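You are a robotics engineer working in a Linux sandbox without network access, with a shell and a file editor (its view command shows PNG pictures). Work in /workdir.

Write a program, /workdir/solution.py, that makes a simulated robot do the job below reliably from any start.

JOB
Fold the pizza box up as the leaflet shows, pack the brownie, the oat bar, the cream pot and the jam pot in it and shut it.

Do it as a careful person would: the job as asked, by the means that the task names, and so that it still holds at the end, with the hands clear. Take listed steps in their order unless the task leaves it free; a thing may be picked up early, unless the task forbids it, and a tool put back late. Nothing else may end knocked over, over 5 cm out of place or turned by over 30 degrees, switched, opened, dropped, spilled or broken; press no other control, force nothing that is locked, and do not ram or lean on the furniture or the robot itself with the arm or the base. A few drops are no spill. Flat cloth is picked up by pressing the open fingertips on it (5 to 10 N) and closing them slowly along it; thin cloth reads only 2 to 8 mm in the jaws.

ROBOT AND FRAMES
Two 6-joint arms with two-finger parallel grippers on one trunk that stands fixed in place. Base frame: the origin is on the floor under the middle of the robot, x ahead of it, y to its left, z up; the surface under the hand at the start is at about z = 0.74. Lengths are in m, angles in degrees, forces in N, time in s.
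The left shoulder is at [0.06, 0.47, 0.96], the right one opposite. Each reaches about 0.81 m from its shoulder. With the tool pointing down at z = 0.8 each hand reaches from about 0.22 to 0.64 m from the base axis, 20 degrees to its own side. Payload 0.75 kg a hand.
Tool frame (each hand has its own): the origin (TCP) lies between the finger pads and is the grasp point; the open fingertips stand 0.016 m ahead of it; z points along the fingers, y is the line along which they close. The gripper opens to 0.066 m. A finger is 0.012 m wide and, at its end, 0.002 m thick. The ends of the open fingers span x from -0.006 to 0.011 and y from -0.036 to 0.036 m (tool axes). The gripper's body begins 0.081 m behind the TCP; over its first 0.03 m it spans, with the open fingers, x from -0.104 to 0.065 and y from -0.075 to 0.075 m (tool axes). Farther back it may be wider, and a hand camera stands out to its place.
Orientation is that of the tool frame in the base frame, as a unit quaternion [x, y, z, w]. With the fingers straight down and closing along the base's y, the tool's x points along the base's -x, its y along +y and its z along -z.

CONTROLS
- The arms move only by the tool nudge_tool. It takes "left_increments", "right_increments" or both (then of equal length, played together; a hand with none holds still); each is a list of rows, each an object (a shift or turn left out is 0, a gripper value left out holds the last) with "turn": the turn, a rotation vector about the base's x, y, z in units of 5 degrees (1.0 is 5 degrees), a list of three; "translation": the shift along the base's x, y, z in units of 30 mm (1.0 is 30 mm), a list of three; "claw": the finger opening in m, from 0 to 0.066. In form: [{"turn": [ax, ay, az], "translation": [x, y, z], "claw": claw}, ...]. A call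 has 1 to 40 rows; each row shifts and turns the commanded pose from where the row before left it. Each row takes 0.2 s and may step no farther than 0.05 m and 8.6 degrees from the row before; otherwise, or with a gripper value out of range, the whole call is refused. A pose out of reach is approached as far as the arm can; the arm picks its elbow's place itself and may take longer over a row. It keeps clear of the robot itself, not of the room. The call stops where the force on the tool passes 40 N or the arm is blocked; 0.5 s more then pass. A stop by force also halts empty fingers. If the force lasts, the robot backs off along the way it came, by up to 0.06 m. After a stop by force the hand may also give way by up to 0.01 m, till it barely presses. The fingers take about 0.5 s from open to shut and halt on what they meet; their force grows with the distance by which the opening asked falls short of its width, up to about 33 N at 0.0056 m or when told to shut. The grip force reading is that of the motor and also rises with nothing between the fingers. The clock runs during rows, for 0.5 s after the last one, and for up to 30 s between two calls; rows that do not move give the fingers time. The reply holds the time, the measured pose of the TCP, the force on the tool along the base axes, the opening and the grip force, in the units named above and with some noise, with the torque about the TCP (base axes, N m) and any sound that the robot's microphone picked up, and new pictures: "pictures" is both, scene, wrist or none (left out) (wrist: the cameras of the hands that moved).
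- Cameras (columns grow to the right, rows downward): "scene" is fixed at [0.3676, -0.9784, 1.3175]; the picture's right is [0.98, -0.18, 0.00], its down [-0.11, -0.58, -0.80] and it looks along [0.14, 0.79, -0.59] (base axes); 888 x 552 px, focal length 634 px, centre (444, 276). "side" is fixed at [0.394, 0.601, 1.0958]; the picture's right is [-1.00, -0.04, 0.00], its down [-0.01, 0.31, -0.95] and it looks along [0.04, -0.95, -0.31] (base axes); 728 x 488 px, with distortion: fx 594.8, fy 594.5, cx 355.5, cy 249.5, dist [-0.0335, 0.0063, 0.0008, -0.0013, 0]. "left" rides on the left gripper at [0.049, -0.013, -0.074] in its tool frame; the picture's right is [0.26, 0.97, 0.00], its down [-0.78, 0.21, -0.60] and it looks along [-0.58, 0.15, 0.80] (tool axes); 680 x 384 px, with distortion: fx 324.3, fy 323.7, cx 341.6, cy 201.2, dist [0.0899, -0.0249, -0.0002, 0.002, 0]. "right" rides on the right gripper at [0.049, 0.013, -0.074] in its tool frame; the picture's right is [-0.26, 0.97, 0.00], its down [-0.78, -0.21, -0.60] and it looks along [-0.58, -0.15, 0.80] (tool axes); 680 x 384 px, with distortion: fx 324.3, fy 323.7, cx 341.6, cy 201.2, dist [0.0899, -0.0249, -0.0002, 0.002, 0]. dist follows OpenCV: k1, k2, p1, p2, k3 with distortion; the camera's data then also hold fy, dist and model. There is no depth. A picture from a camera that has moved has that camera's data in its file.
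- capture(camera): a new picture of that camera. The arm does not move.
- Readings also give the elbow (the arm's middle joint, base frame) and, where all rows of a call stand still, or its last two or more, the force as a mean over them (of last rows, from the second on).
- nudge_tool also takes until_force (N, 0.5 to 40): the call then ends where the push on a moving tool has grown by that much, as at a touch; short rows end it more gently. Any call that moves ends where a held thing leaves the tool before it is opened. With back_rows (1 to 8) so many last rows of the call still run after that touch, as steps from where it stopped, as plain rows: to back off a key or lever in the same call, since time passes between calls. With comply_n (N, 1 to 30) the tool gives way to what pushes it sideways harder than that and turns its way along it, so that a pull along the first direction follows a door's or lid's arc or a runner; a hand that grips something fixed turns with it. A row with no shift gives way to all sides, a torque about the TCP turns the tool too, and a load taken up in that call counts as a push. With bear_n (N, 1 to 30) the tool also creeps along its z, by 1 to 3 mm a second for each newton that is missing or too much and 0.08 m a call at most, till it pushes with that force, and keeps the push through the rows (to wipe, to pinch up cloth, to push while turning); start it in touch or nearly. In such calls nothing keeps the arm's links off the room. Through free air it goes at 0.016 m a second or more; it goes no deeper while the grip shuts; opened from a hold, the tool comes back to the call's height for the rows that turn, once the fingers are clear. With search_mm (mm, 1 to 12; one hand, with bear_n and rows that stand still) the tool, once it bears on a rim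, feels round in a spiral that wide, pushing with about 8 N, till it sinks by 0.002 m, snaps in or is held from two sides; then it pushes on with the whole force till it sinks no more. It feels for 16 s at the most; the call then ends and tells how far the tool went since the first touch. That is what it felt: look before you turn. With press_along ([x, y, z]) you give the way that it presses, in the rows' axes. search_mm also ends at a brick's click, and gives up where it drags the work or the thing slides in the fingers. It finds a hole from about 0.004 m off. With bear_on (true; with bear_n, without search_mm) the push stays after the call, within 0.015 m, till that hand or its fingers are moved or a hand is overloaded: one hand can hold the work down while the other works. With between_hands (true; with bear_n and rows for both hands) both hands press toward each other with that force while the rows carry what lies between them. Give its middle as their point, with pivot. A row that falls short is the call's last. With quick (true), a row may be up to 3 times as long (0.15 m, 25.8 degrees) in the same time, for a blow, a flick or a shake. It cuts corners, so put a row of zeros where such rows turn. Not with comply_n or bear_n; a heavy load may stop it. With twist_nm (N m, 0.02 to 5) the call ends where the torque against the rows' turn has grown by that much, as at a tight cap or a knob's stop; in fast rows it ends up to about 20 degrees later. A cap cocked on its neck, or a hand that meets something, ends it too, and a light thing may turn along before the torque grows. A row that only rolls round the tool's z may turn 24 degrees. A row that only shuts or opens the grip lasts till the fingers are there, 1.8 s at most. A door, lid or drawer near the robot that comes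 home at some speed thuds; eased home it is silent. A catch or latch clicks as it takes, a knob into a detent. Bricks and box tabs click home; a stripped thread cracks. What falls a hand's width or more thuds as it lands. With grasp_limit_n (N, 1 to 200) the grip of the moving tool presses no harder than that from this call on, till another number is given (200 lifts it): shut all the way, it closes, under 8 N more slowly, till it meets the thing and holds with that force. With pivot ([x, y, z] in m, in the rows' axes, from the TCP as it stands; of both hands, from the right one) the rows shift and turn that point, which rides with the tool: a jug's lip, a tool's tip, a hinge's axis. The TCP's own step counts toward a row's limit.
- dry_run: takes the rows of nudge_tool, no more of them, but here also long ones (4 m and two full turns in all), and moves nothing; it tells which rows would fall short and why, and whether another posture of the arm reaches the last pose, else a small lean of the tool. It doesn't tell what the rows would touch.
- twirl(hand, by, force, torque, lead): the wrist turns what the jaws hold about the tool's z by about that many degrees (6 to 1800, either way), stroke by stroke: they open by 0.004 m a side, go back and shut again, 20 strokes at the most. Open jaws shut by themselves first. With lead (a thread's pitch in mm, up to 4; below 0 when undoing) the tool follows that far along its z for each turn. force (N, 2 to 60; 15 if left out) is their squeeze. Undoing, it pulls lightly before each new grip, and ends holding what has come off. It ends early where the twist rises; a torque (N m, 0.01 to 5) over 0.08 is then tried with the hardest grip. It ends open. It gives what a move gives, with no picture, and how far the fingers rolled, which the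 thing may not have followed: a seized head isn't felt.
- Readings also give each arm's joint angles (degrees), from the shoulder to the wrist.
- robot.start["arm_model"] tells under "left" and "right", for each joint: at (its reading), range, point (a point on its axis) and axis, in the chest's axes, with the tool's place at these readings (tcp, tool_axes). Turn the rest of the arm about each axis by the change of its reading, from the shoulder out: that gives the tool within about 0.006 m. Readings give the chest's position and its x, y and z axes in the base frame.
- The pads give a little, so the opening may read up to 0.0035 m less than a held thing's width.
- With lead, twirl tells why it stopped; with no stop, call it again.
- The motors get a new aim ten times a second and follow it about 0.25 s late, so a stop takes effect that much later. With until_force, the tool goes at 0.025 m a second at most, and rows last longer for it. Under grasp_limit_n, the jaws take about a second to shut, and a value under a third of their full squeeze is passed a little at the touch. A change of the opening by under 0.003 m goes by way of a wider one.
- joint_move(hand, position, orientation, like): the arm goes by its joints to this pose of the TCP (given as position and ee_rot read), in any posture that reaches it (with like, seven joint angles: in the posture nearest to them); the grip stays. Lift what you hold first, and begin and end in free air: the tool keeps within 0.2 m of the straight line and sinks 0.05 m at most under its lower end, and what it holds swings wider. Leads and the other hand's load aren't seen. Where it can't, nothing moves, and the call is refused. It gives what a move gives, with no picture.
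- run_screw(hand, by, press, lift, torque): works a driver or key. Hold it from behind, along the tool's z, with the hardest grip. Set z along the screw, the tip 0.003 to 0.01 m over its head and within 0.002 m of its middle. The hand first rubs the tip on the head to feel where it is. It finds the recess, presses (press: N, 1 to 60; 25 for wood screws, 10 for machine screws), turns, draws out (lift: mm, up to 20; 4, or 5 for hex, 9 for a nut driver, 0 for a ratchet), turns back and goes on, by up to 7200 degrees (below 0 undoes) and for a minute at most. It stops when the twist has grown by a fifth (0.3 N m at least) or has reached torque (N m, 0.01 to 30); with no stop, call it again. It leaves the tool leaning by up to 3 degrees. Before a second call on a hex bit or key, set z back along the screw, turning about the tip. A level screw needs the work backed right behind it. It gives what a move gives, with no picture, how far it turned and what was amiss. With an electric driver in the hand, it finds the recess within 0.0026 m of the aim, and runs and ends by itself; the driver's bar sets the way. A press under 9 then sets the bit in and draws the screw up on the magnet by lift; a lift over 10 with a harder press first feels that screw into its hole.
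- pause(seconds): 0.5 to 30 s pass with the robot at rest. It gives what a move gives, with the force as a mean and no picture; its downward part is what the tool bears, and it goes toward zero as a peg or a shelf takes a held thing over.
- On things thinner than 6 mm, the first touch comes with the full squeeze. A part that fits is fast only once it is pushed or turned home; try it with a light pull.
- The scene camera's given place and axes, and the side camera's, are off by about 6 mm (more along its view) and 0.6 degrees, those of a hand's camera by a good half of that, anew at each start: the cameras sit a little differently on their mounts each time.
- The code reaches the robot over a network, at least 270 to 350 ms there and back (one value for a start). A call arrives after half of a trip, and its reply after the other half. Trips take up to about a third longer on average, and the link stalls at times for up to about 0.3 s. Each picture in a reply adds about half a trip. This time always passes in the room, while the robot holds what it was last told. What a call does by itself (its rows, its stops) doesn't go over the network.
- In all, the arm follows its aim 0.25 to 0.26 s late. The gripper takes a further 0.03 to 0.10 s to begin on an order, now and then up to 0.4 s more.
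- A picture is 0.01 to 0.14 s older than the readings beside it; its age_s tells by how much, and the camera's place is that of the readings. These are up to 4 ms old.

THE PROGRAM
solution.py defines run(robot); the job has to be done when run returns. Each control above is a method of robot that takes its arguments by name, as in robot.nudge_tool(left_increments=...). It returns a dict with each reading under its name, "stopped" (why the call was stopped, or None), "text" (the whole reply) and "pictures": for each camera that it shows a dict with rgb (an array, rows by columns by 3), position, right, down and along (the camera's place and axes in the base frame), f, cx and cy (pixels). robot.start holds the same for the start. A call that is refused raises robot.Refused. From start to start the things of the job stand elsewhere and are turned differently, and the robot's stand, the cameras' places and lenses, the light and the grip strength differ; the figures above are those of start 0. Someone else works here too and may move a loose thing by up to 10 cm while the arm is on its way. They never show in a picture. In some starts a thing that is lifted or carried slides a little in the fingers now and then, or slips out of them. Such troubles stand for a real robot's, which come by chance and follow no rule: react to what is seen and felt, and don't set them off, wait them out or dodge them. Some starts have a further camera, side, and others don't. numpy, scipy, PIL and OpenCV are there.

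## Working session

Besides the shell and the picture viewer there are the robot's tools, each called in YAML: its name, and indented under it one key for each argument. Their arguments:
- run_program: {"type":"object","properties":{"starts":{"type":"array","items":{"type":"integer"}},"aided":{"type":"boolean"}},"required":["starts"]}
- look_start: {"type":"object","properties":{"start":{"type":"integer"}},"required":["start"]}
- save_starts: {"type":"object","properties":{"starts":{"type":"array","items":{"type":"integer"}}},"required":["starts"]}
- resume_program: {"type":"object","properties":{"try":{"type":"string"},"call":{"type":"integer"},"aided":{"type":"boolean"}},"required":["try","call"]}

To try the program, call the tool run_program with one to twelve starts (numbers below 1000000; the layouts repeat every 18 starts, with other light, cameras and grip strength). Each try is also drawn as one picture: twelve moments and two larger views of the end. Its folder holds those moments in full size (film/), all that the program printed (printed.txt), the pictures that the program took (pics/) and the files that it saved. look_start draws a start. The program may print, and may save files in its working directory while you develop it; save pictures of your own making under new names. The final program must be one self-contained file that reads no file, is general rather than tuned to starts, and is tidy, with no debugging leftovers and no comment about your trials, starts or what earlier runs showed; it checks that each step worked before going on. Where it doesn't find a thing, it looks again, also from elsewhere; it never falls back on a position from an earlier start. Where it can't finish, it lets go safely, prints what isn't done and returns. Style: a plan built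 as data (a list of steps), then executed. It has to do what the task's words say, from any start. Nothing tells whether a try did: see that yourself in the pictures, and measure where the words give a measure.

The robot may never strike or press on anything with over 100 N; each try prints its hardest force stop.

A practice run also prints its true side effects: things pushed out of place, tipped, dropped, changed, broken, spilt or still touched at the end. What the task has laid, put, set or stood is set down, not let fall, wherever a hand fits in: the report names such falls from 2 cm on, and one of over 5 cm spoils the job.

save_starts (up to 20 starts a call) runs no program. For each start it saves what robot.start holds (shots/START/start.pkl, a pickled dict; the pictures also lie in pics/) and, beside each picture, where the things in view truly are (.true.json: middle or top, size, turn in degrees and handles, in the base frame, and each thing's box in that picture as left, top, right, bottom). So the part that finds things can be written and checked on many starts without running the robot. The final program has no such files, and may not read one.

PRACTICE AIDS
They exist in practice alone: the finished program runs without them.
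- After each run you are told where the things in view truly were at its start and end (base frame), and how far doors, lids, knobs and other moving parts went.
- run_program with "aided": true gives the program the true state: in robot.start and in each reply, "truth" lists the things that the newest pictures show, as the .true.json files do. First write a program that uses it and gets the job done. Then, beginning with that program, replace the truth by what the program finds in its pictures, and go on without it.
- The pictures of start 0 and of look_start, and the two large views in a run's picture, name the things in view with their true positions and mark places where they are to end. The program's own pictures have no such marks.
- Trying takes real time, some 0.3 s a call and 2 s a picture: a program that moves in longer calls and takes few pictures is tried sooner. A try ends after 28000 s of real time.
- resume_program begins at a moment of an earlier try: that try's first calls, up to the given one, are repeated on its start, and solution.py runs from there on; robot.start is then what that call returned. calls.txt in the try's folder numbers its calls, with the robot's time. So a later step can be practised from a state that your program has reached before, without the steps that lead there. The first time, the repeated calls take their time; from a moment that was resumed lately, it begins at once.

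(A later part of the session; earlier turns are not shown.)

View /workdir/dev/pack_sheet_148.png

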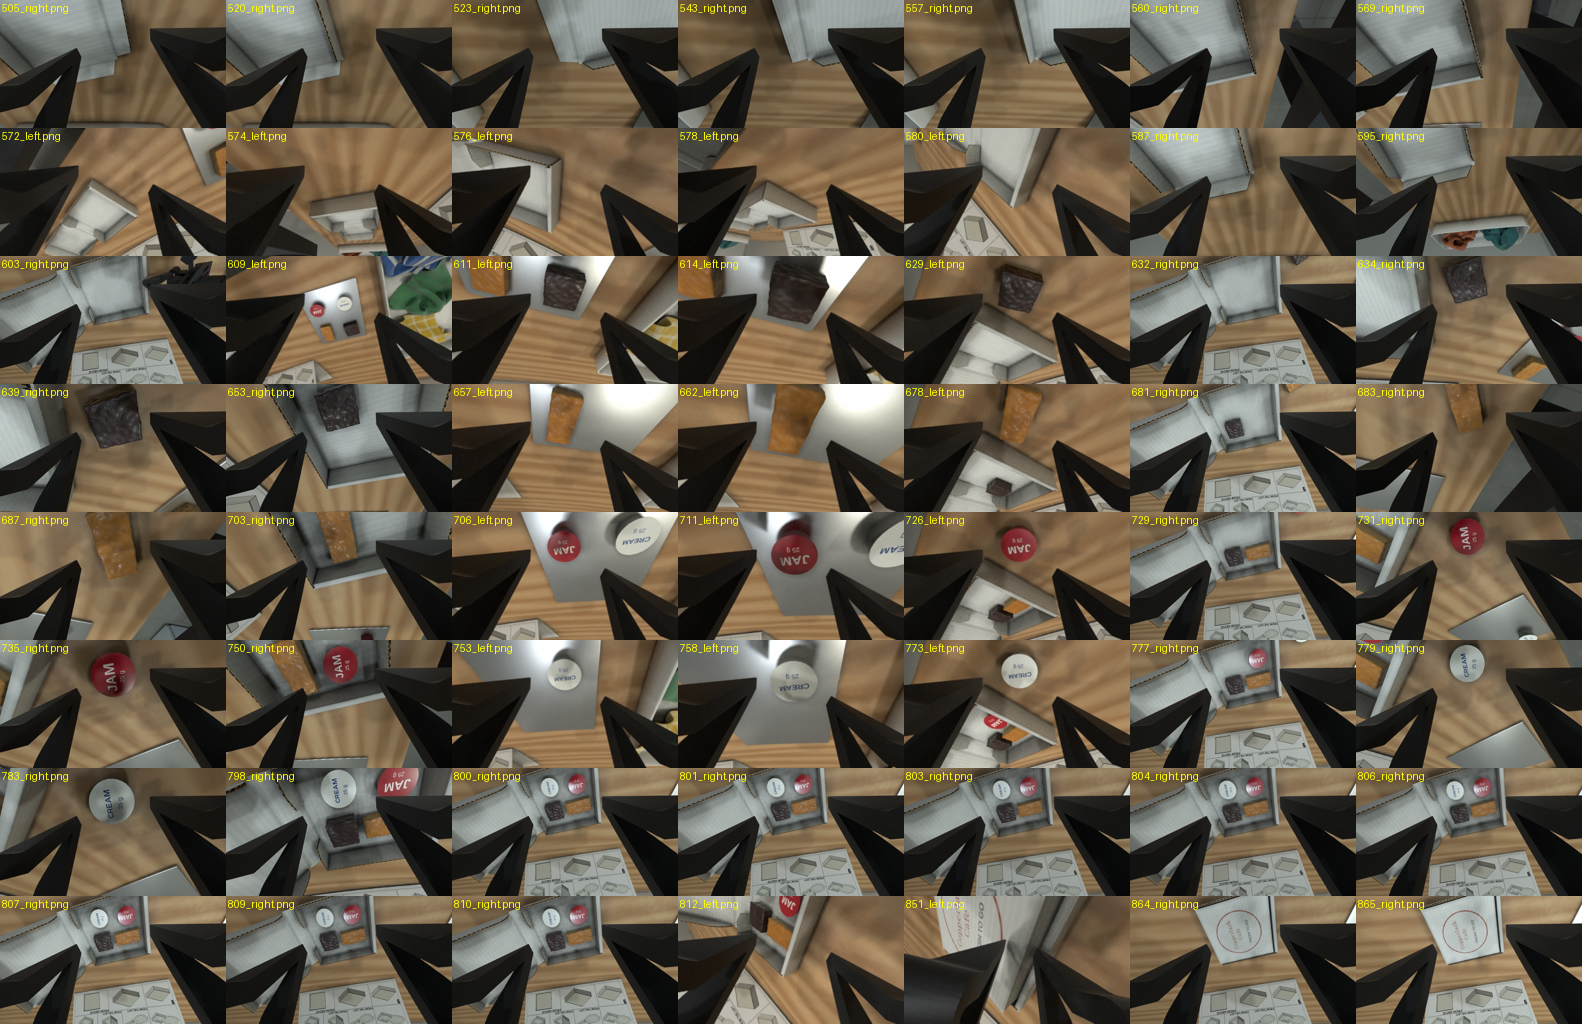

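View /workdir/dev/pack_sheet_150.png

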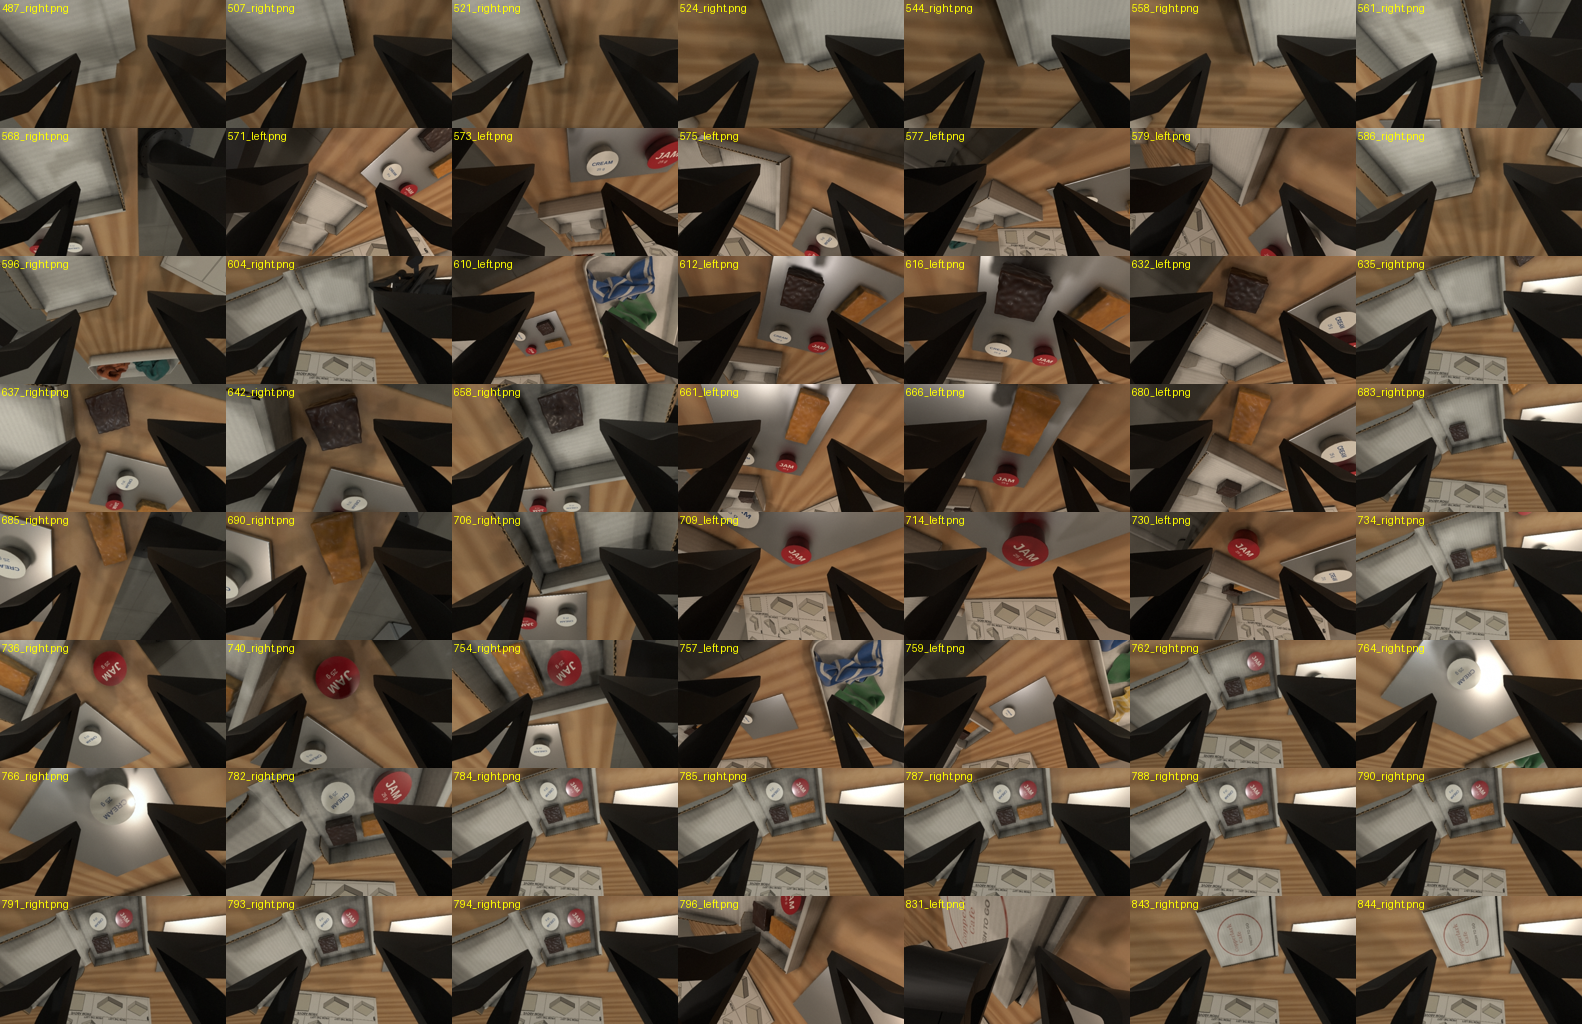

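View /workdir/dev/pack_sheet_151.png

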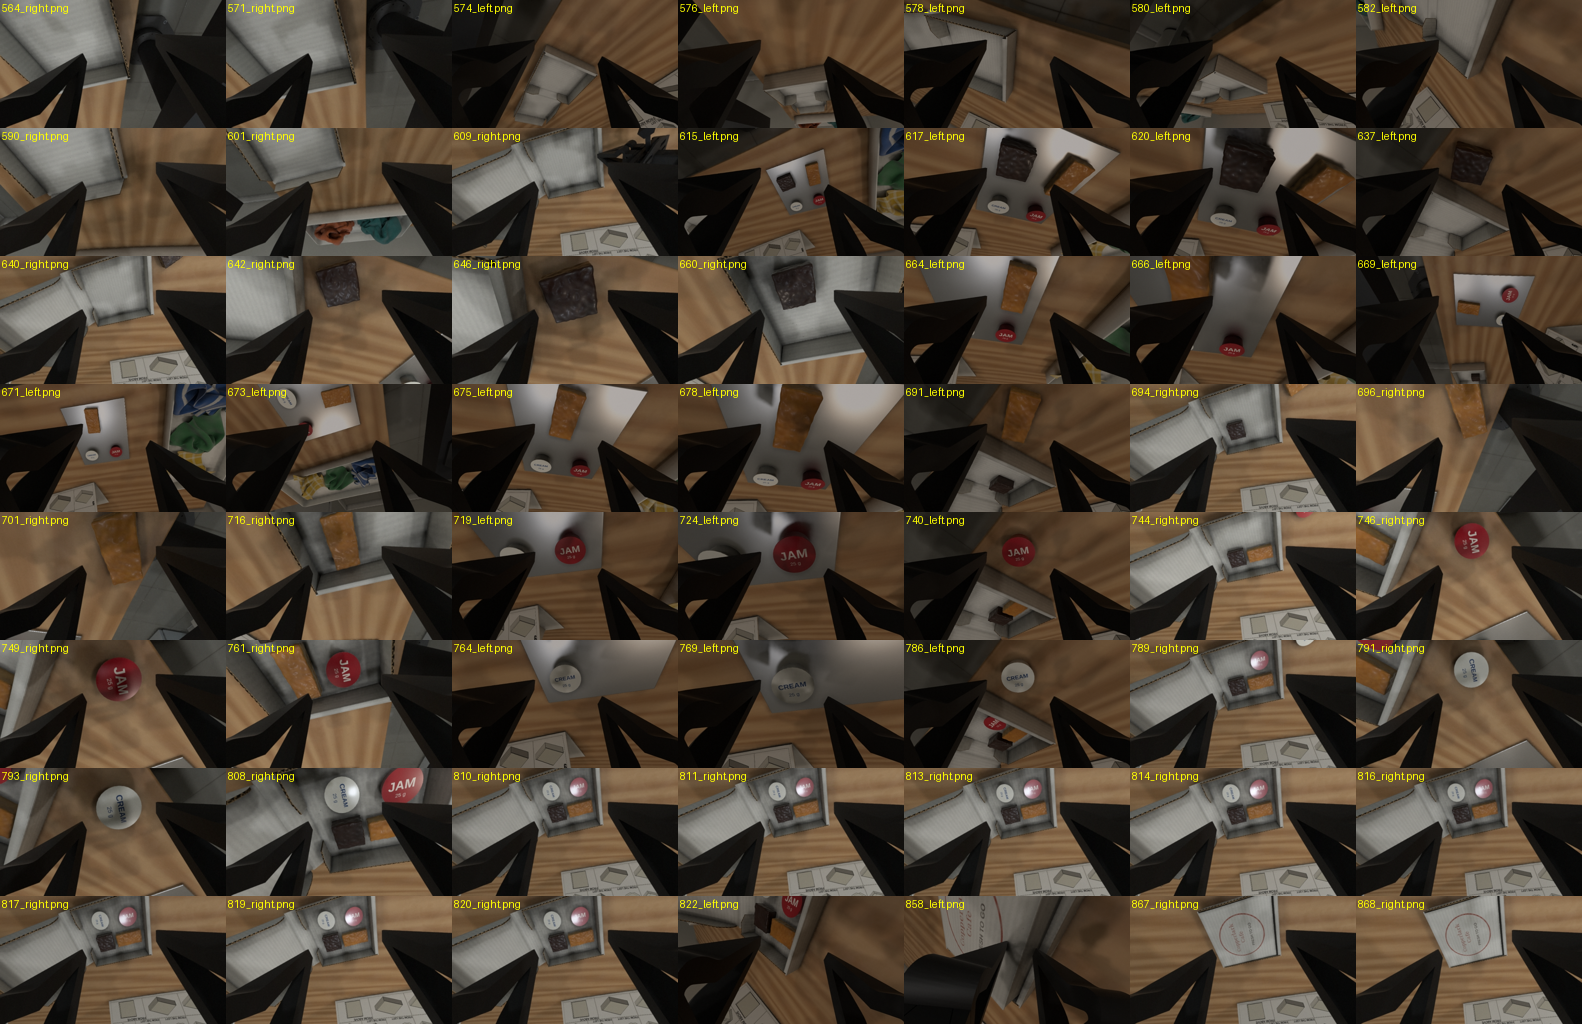

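View /workdir/dev/pack_sheet_152.png

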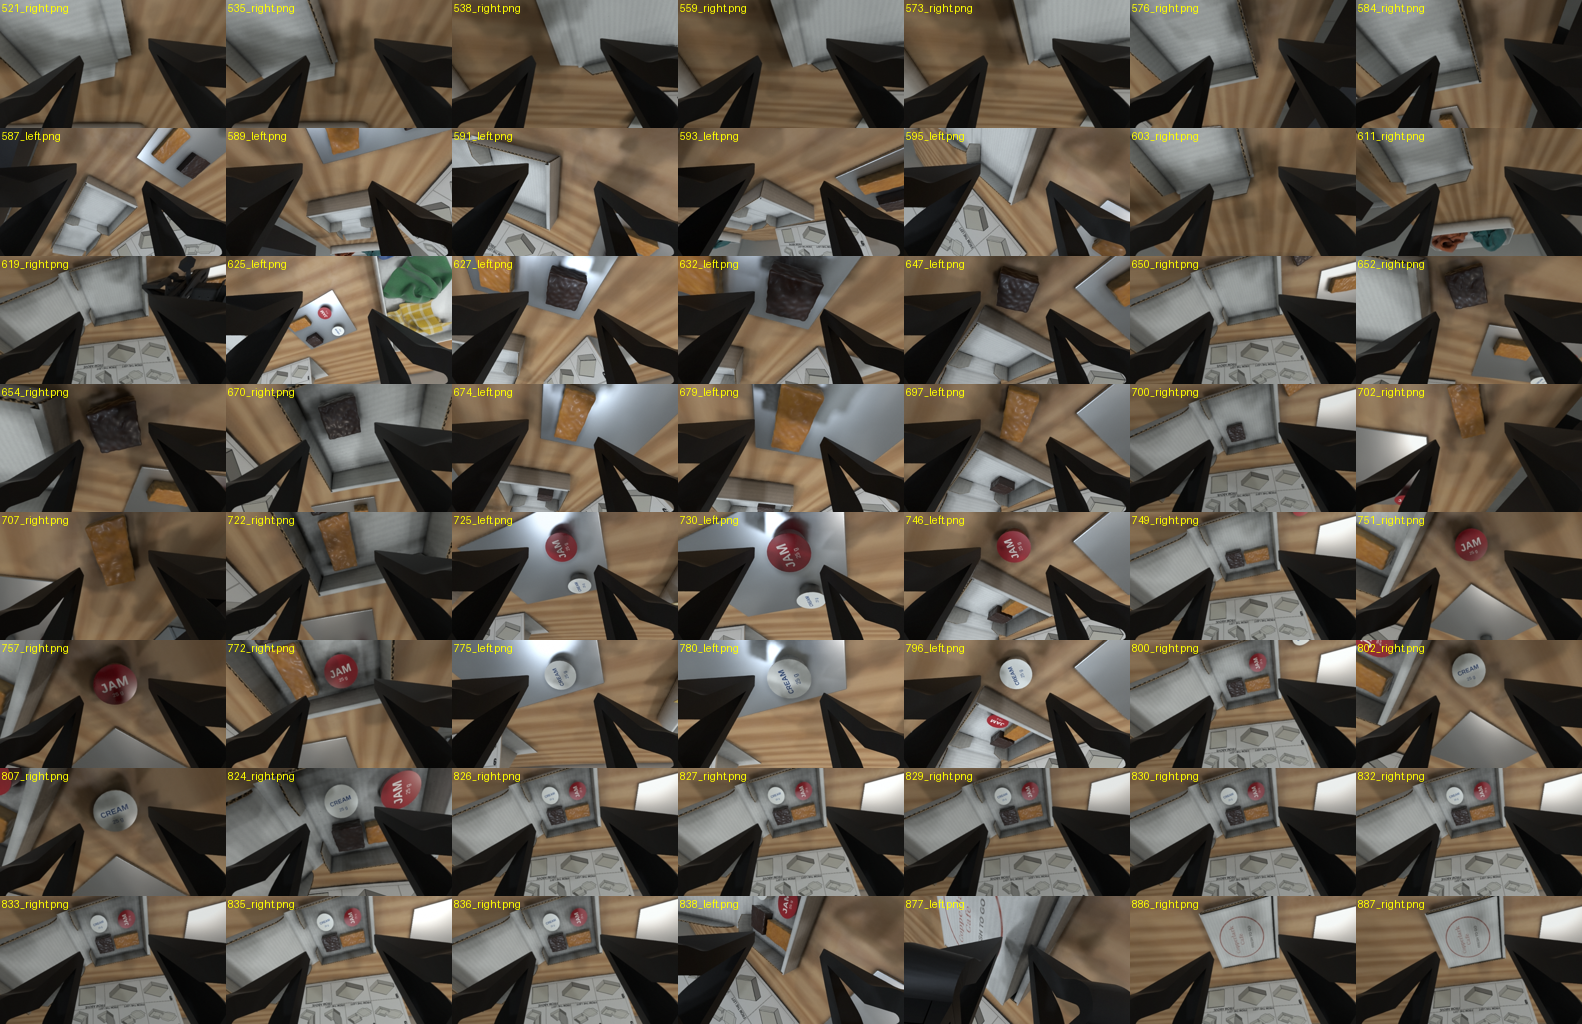

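View /workdir/dev/pack_sheet_153.png

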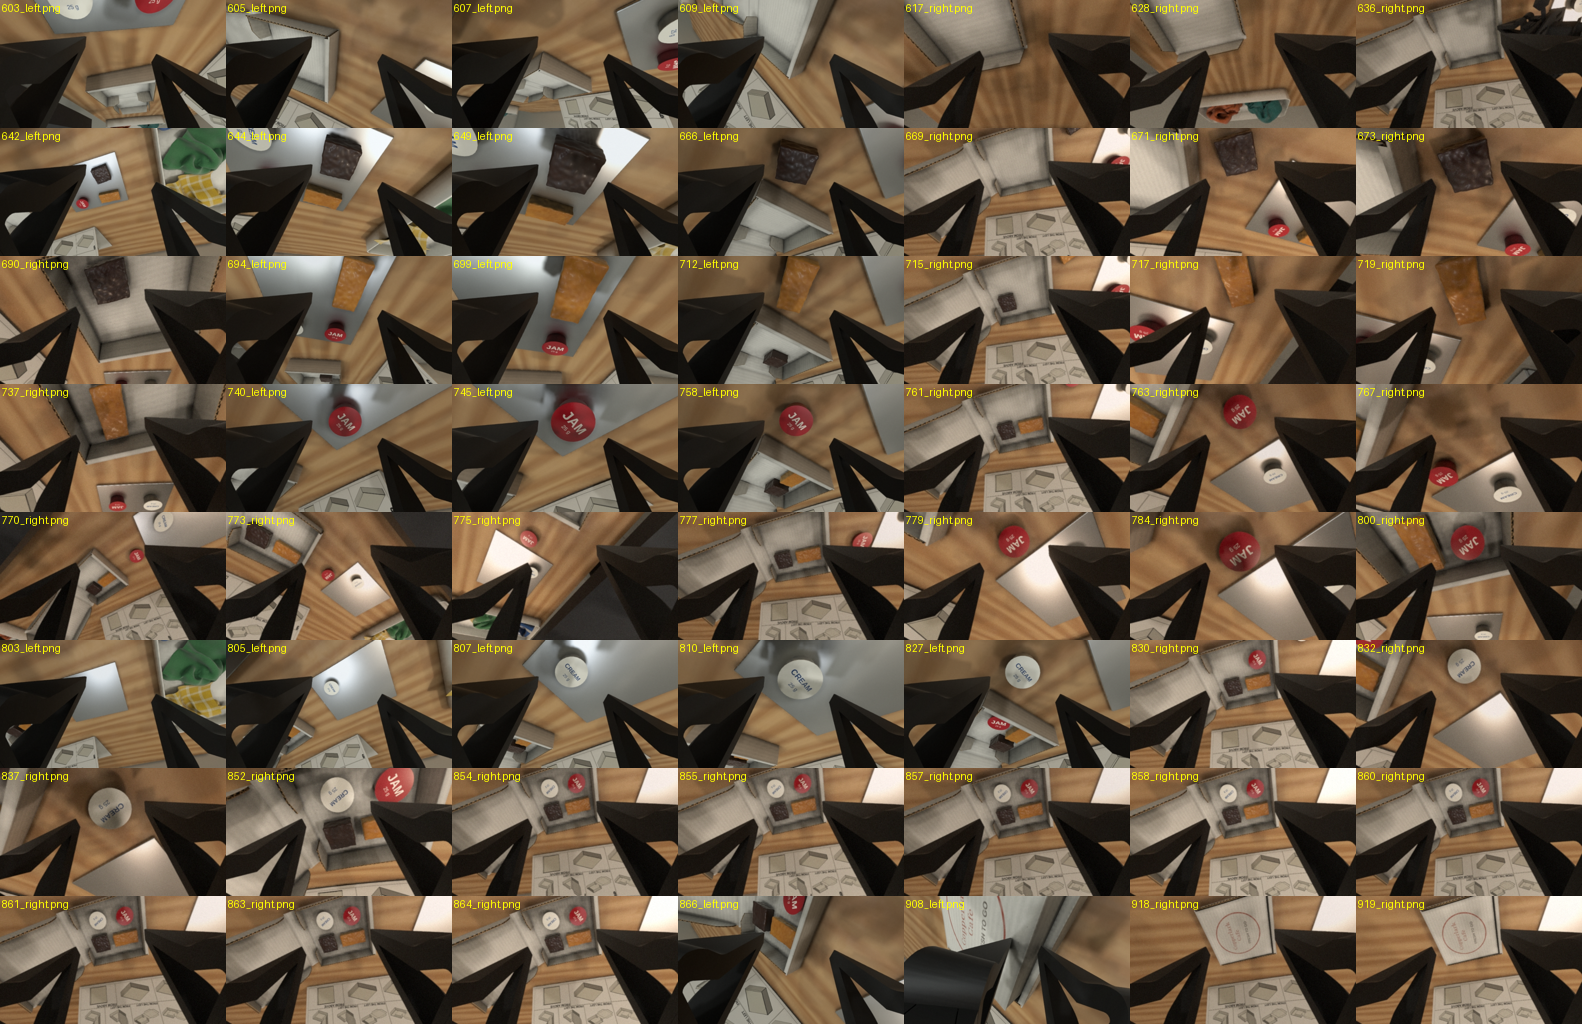

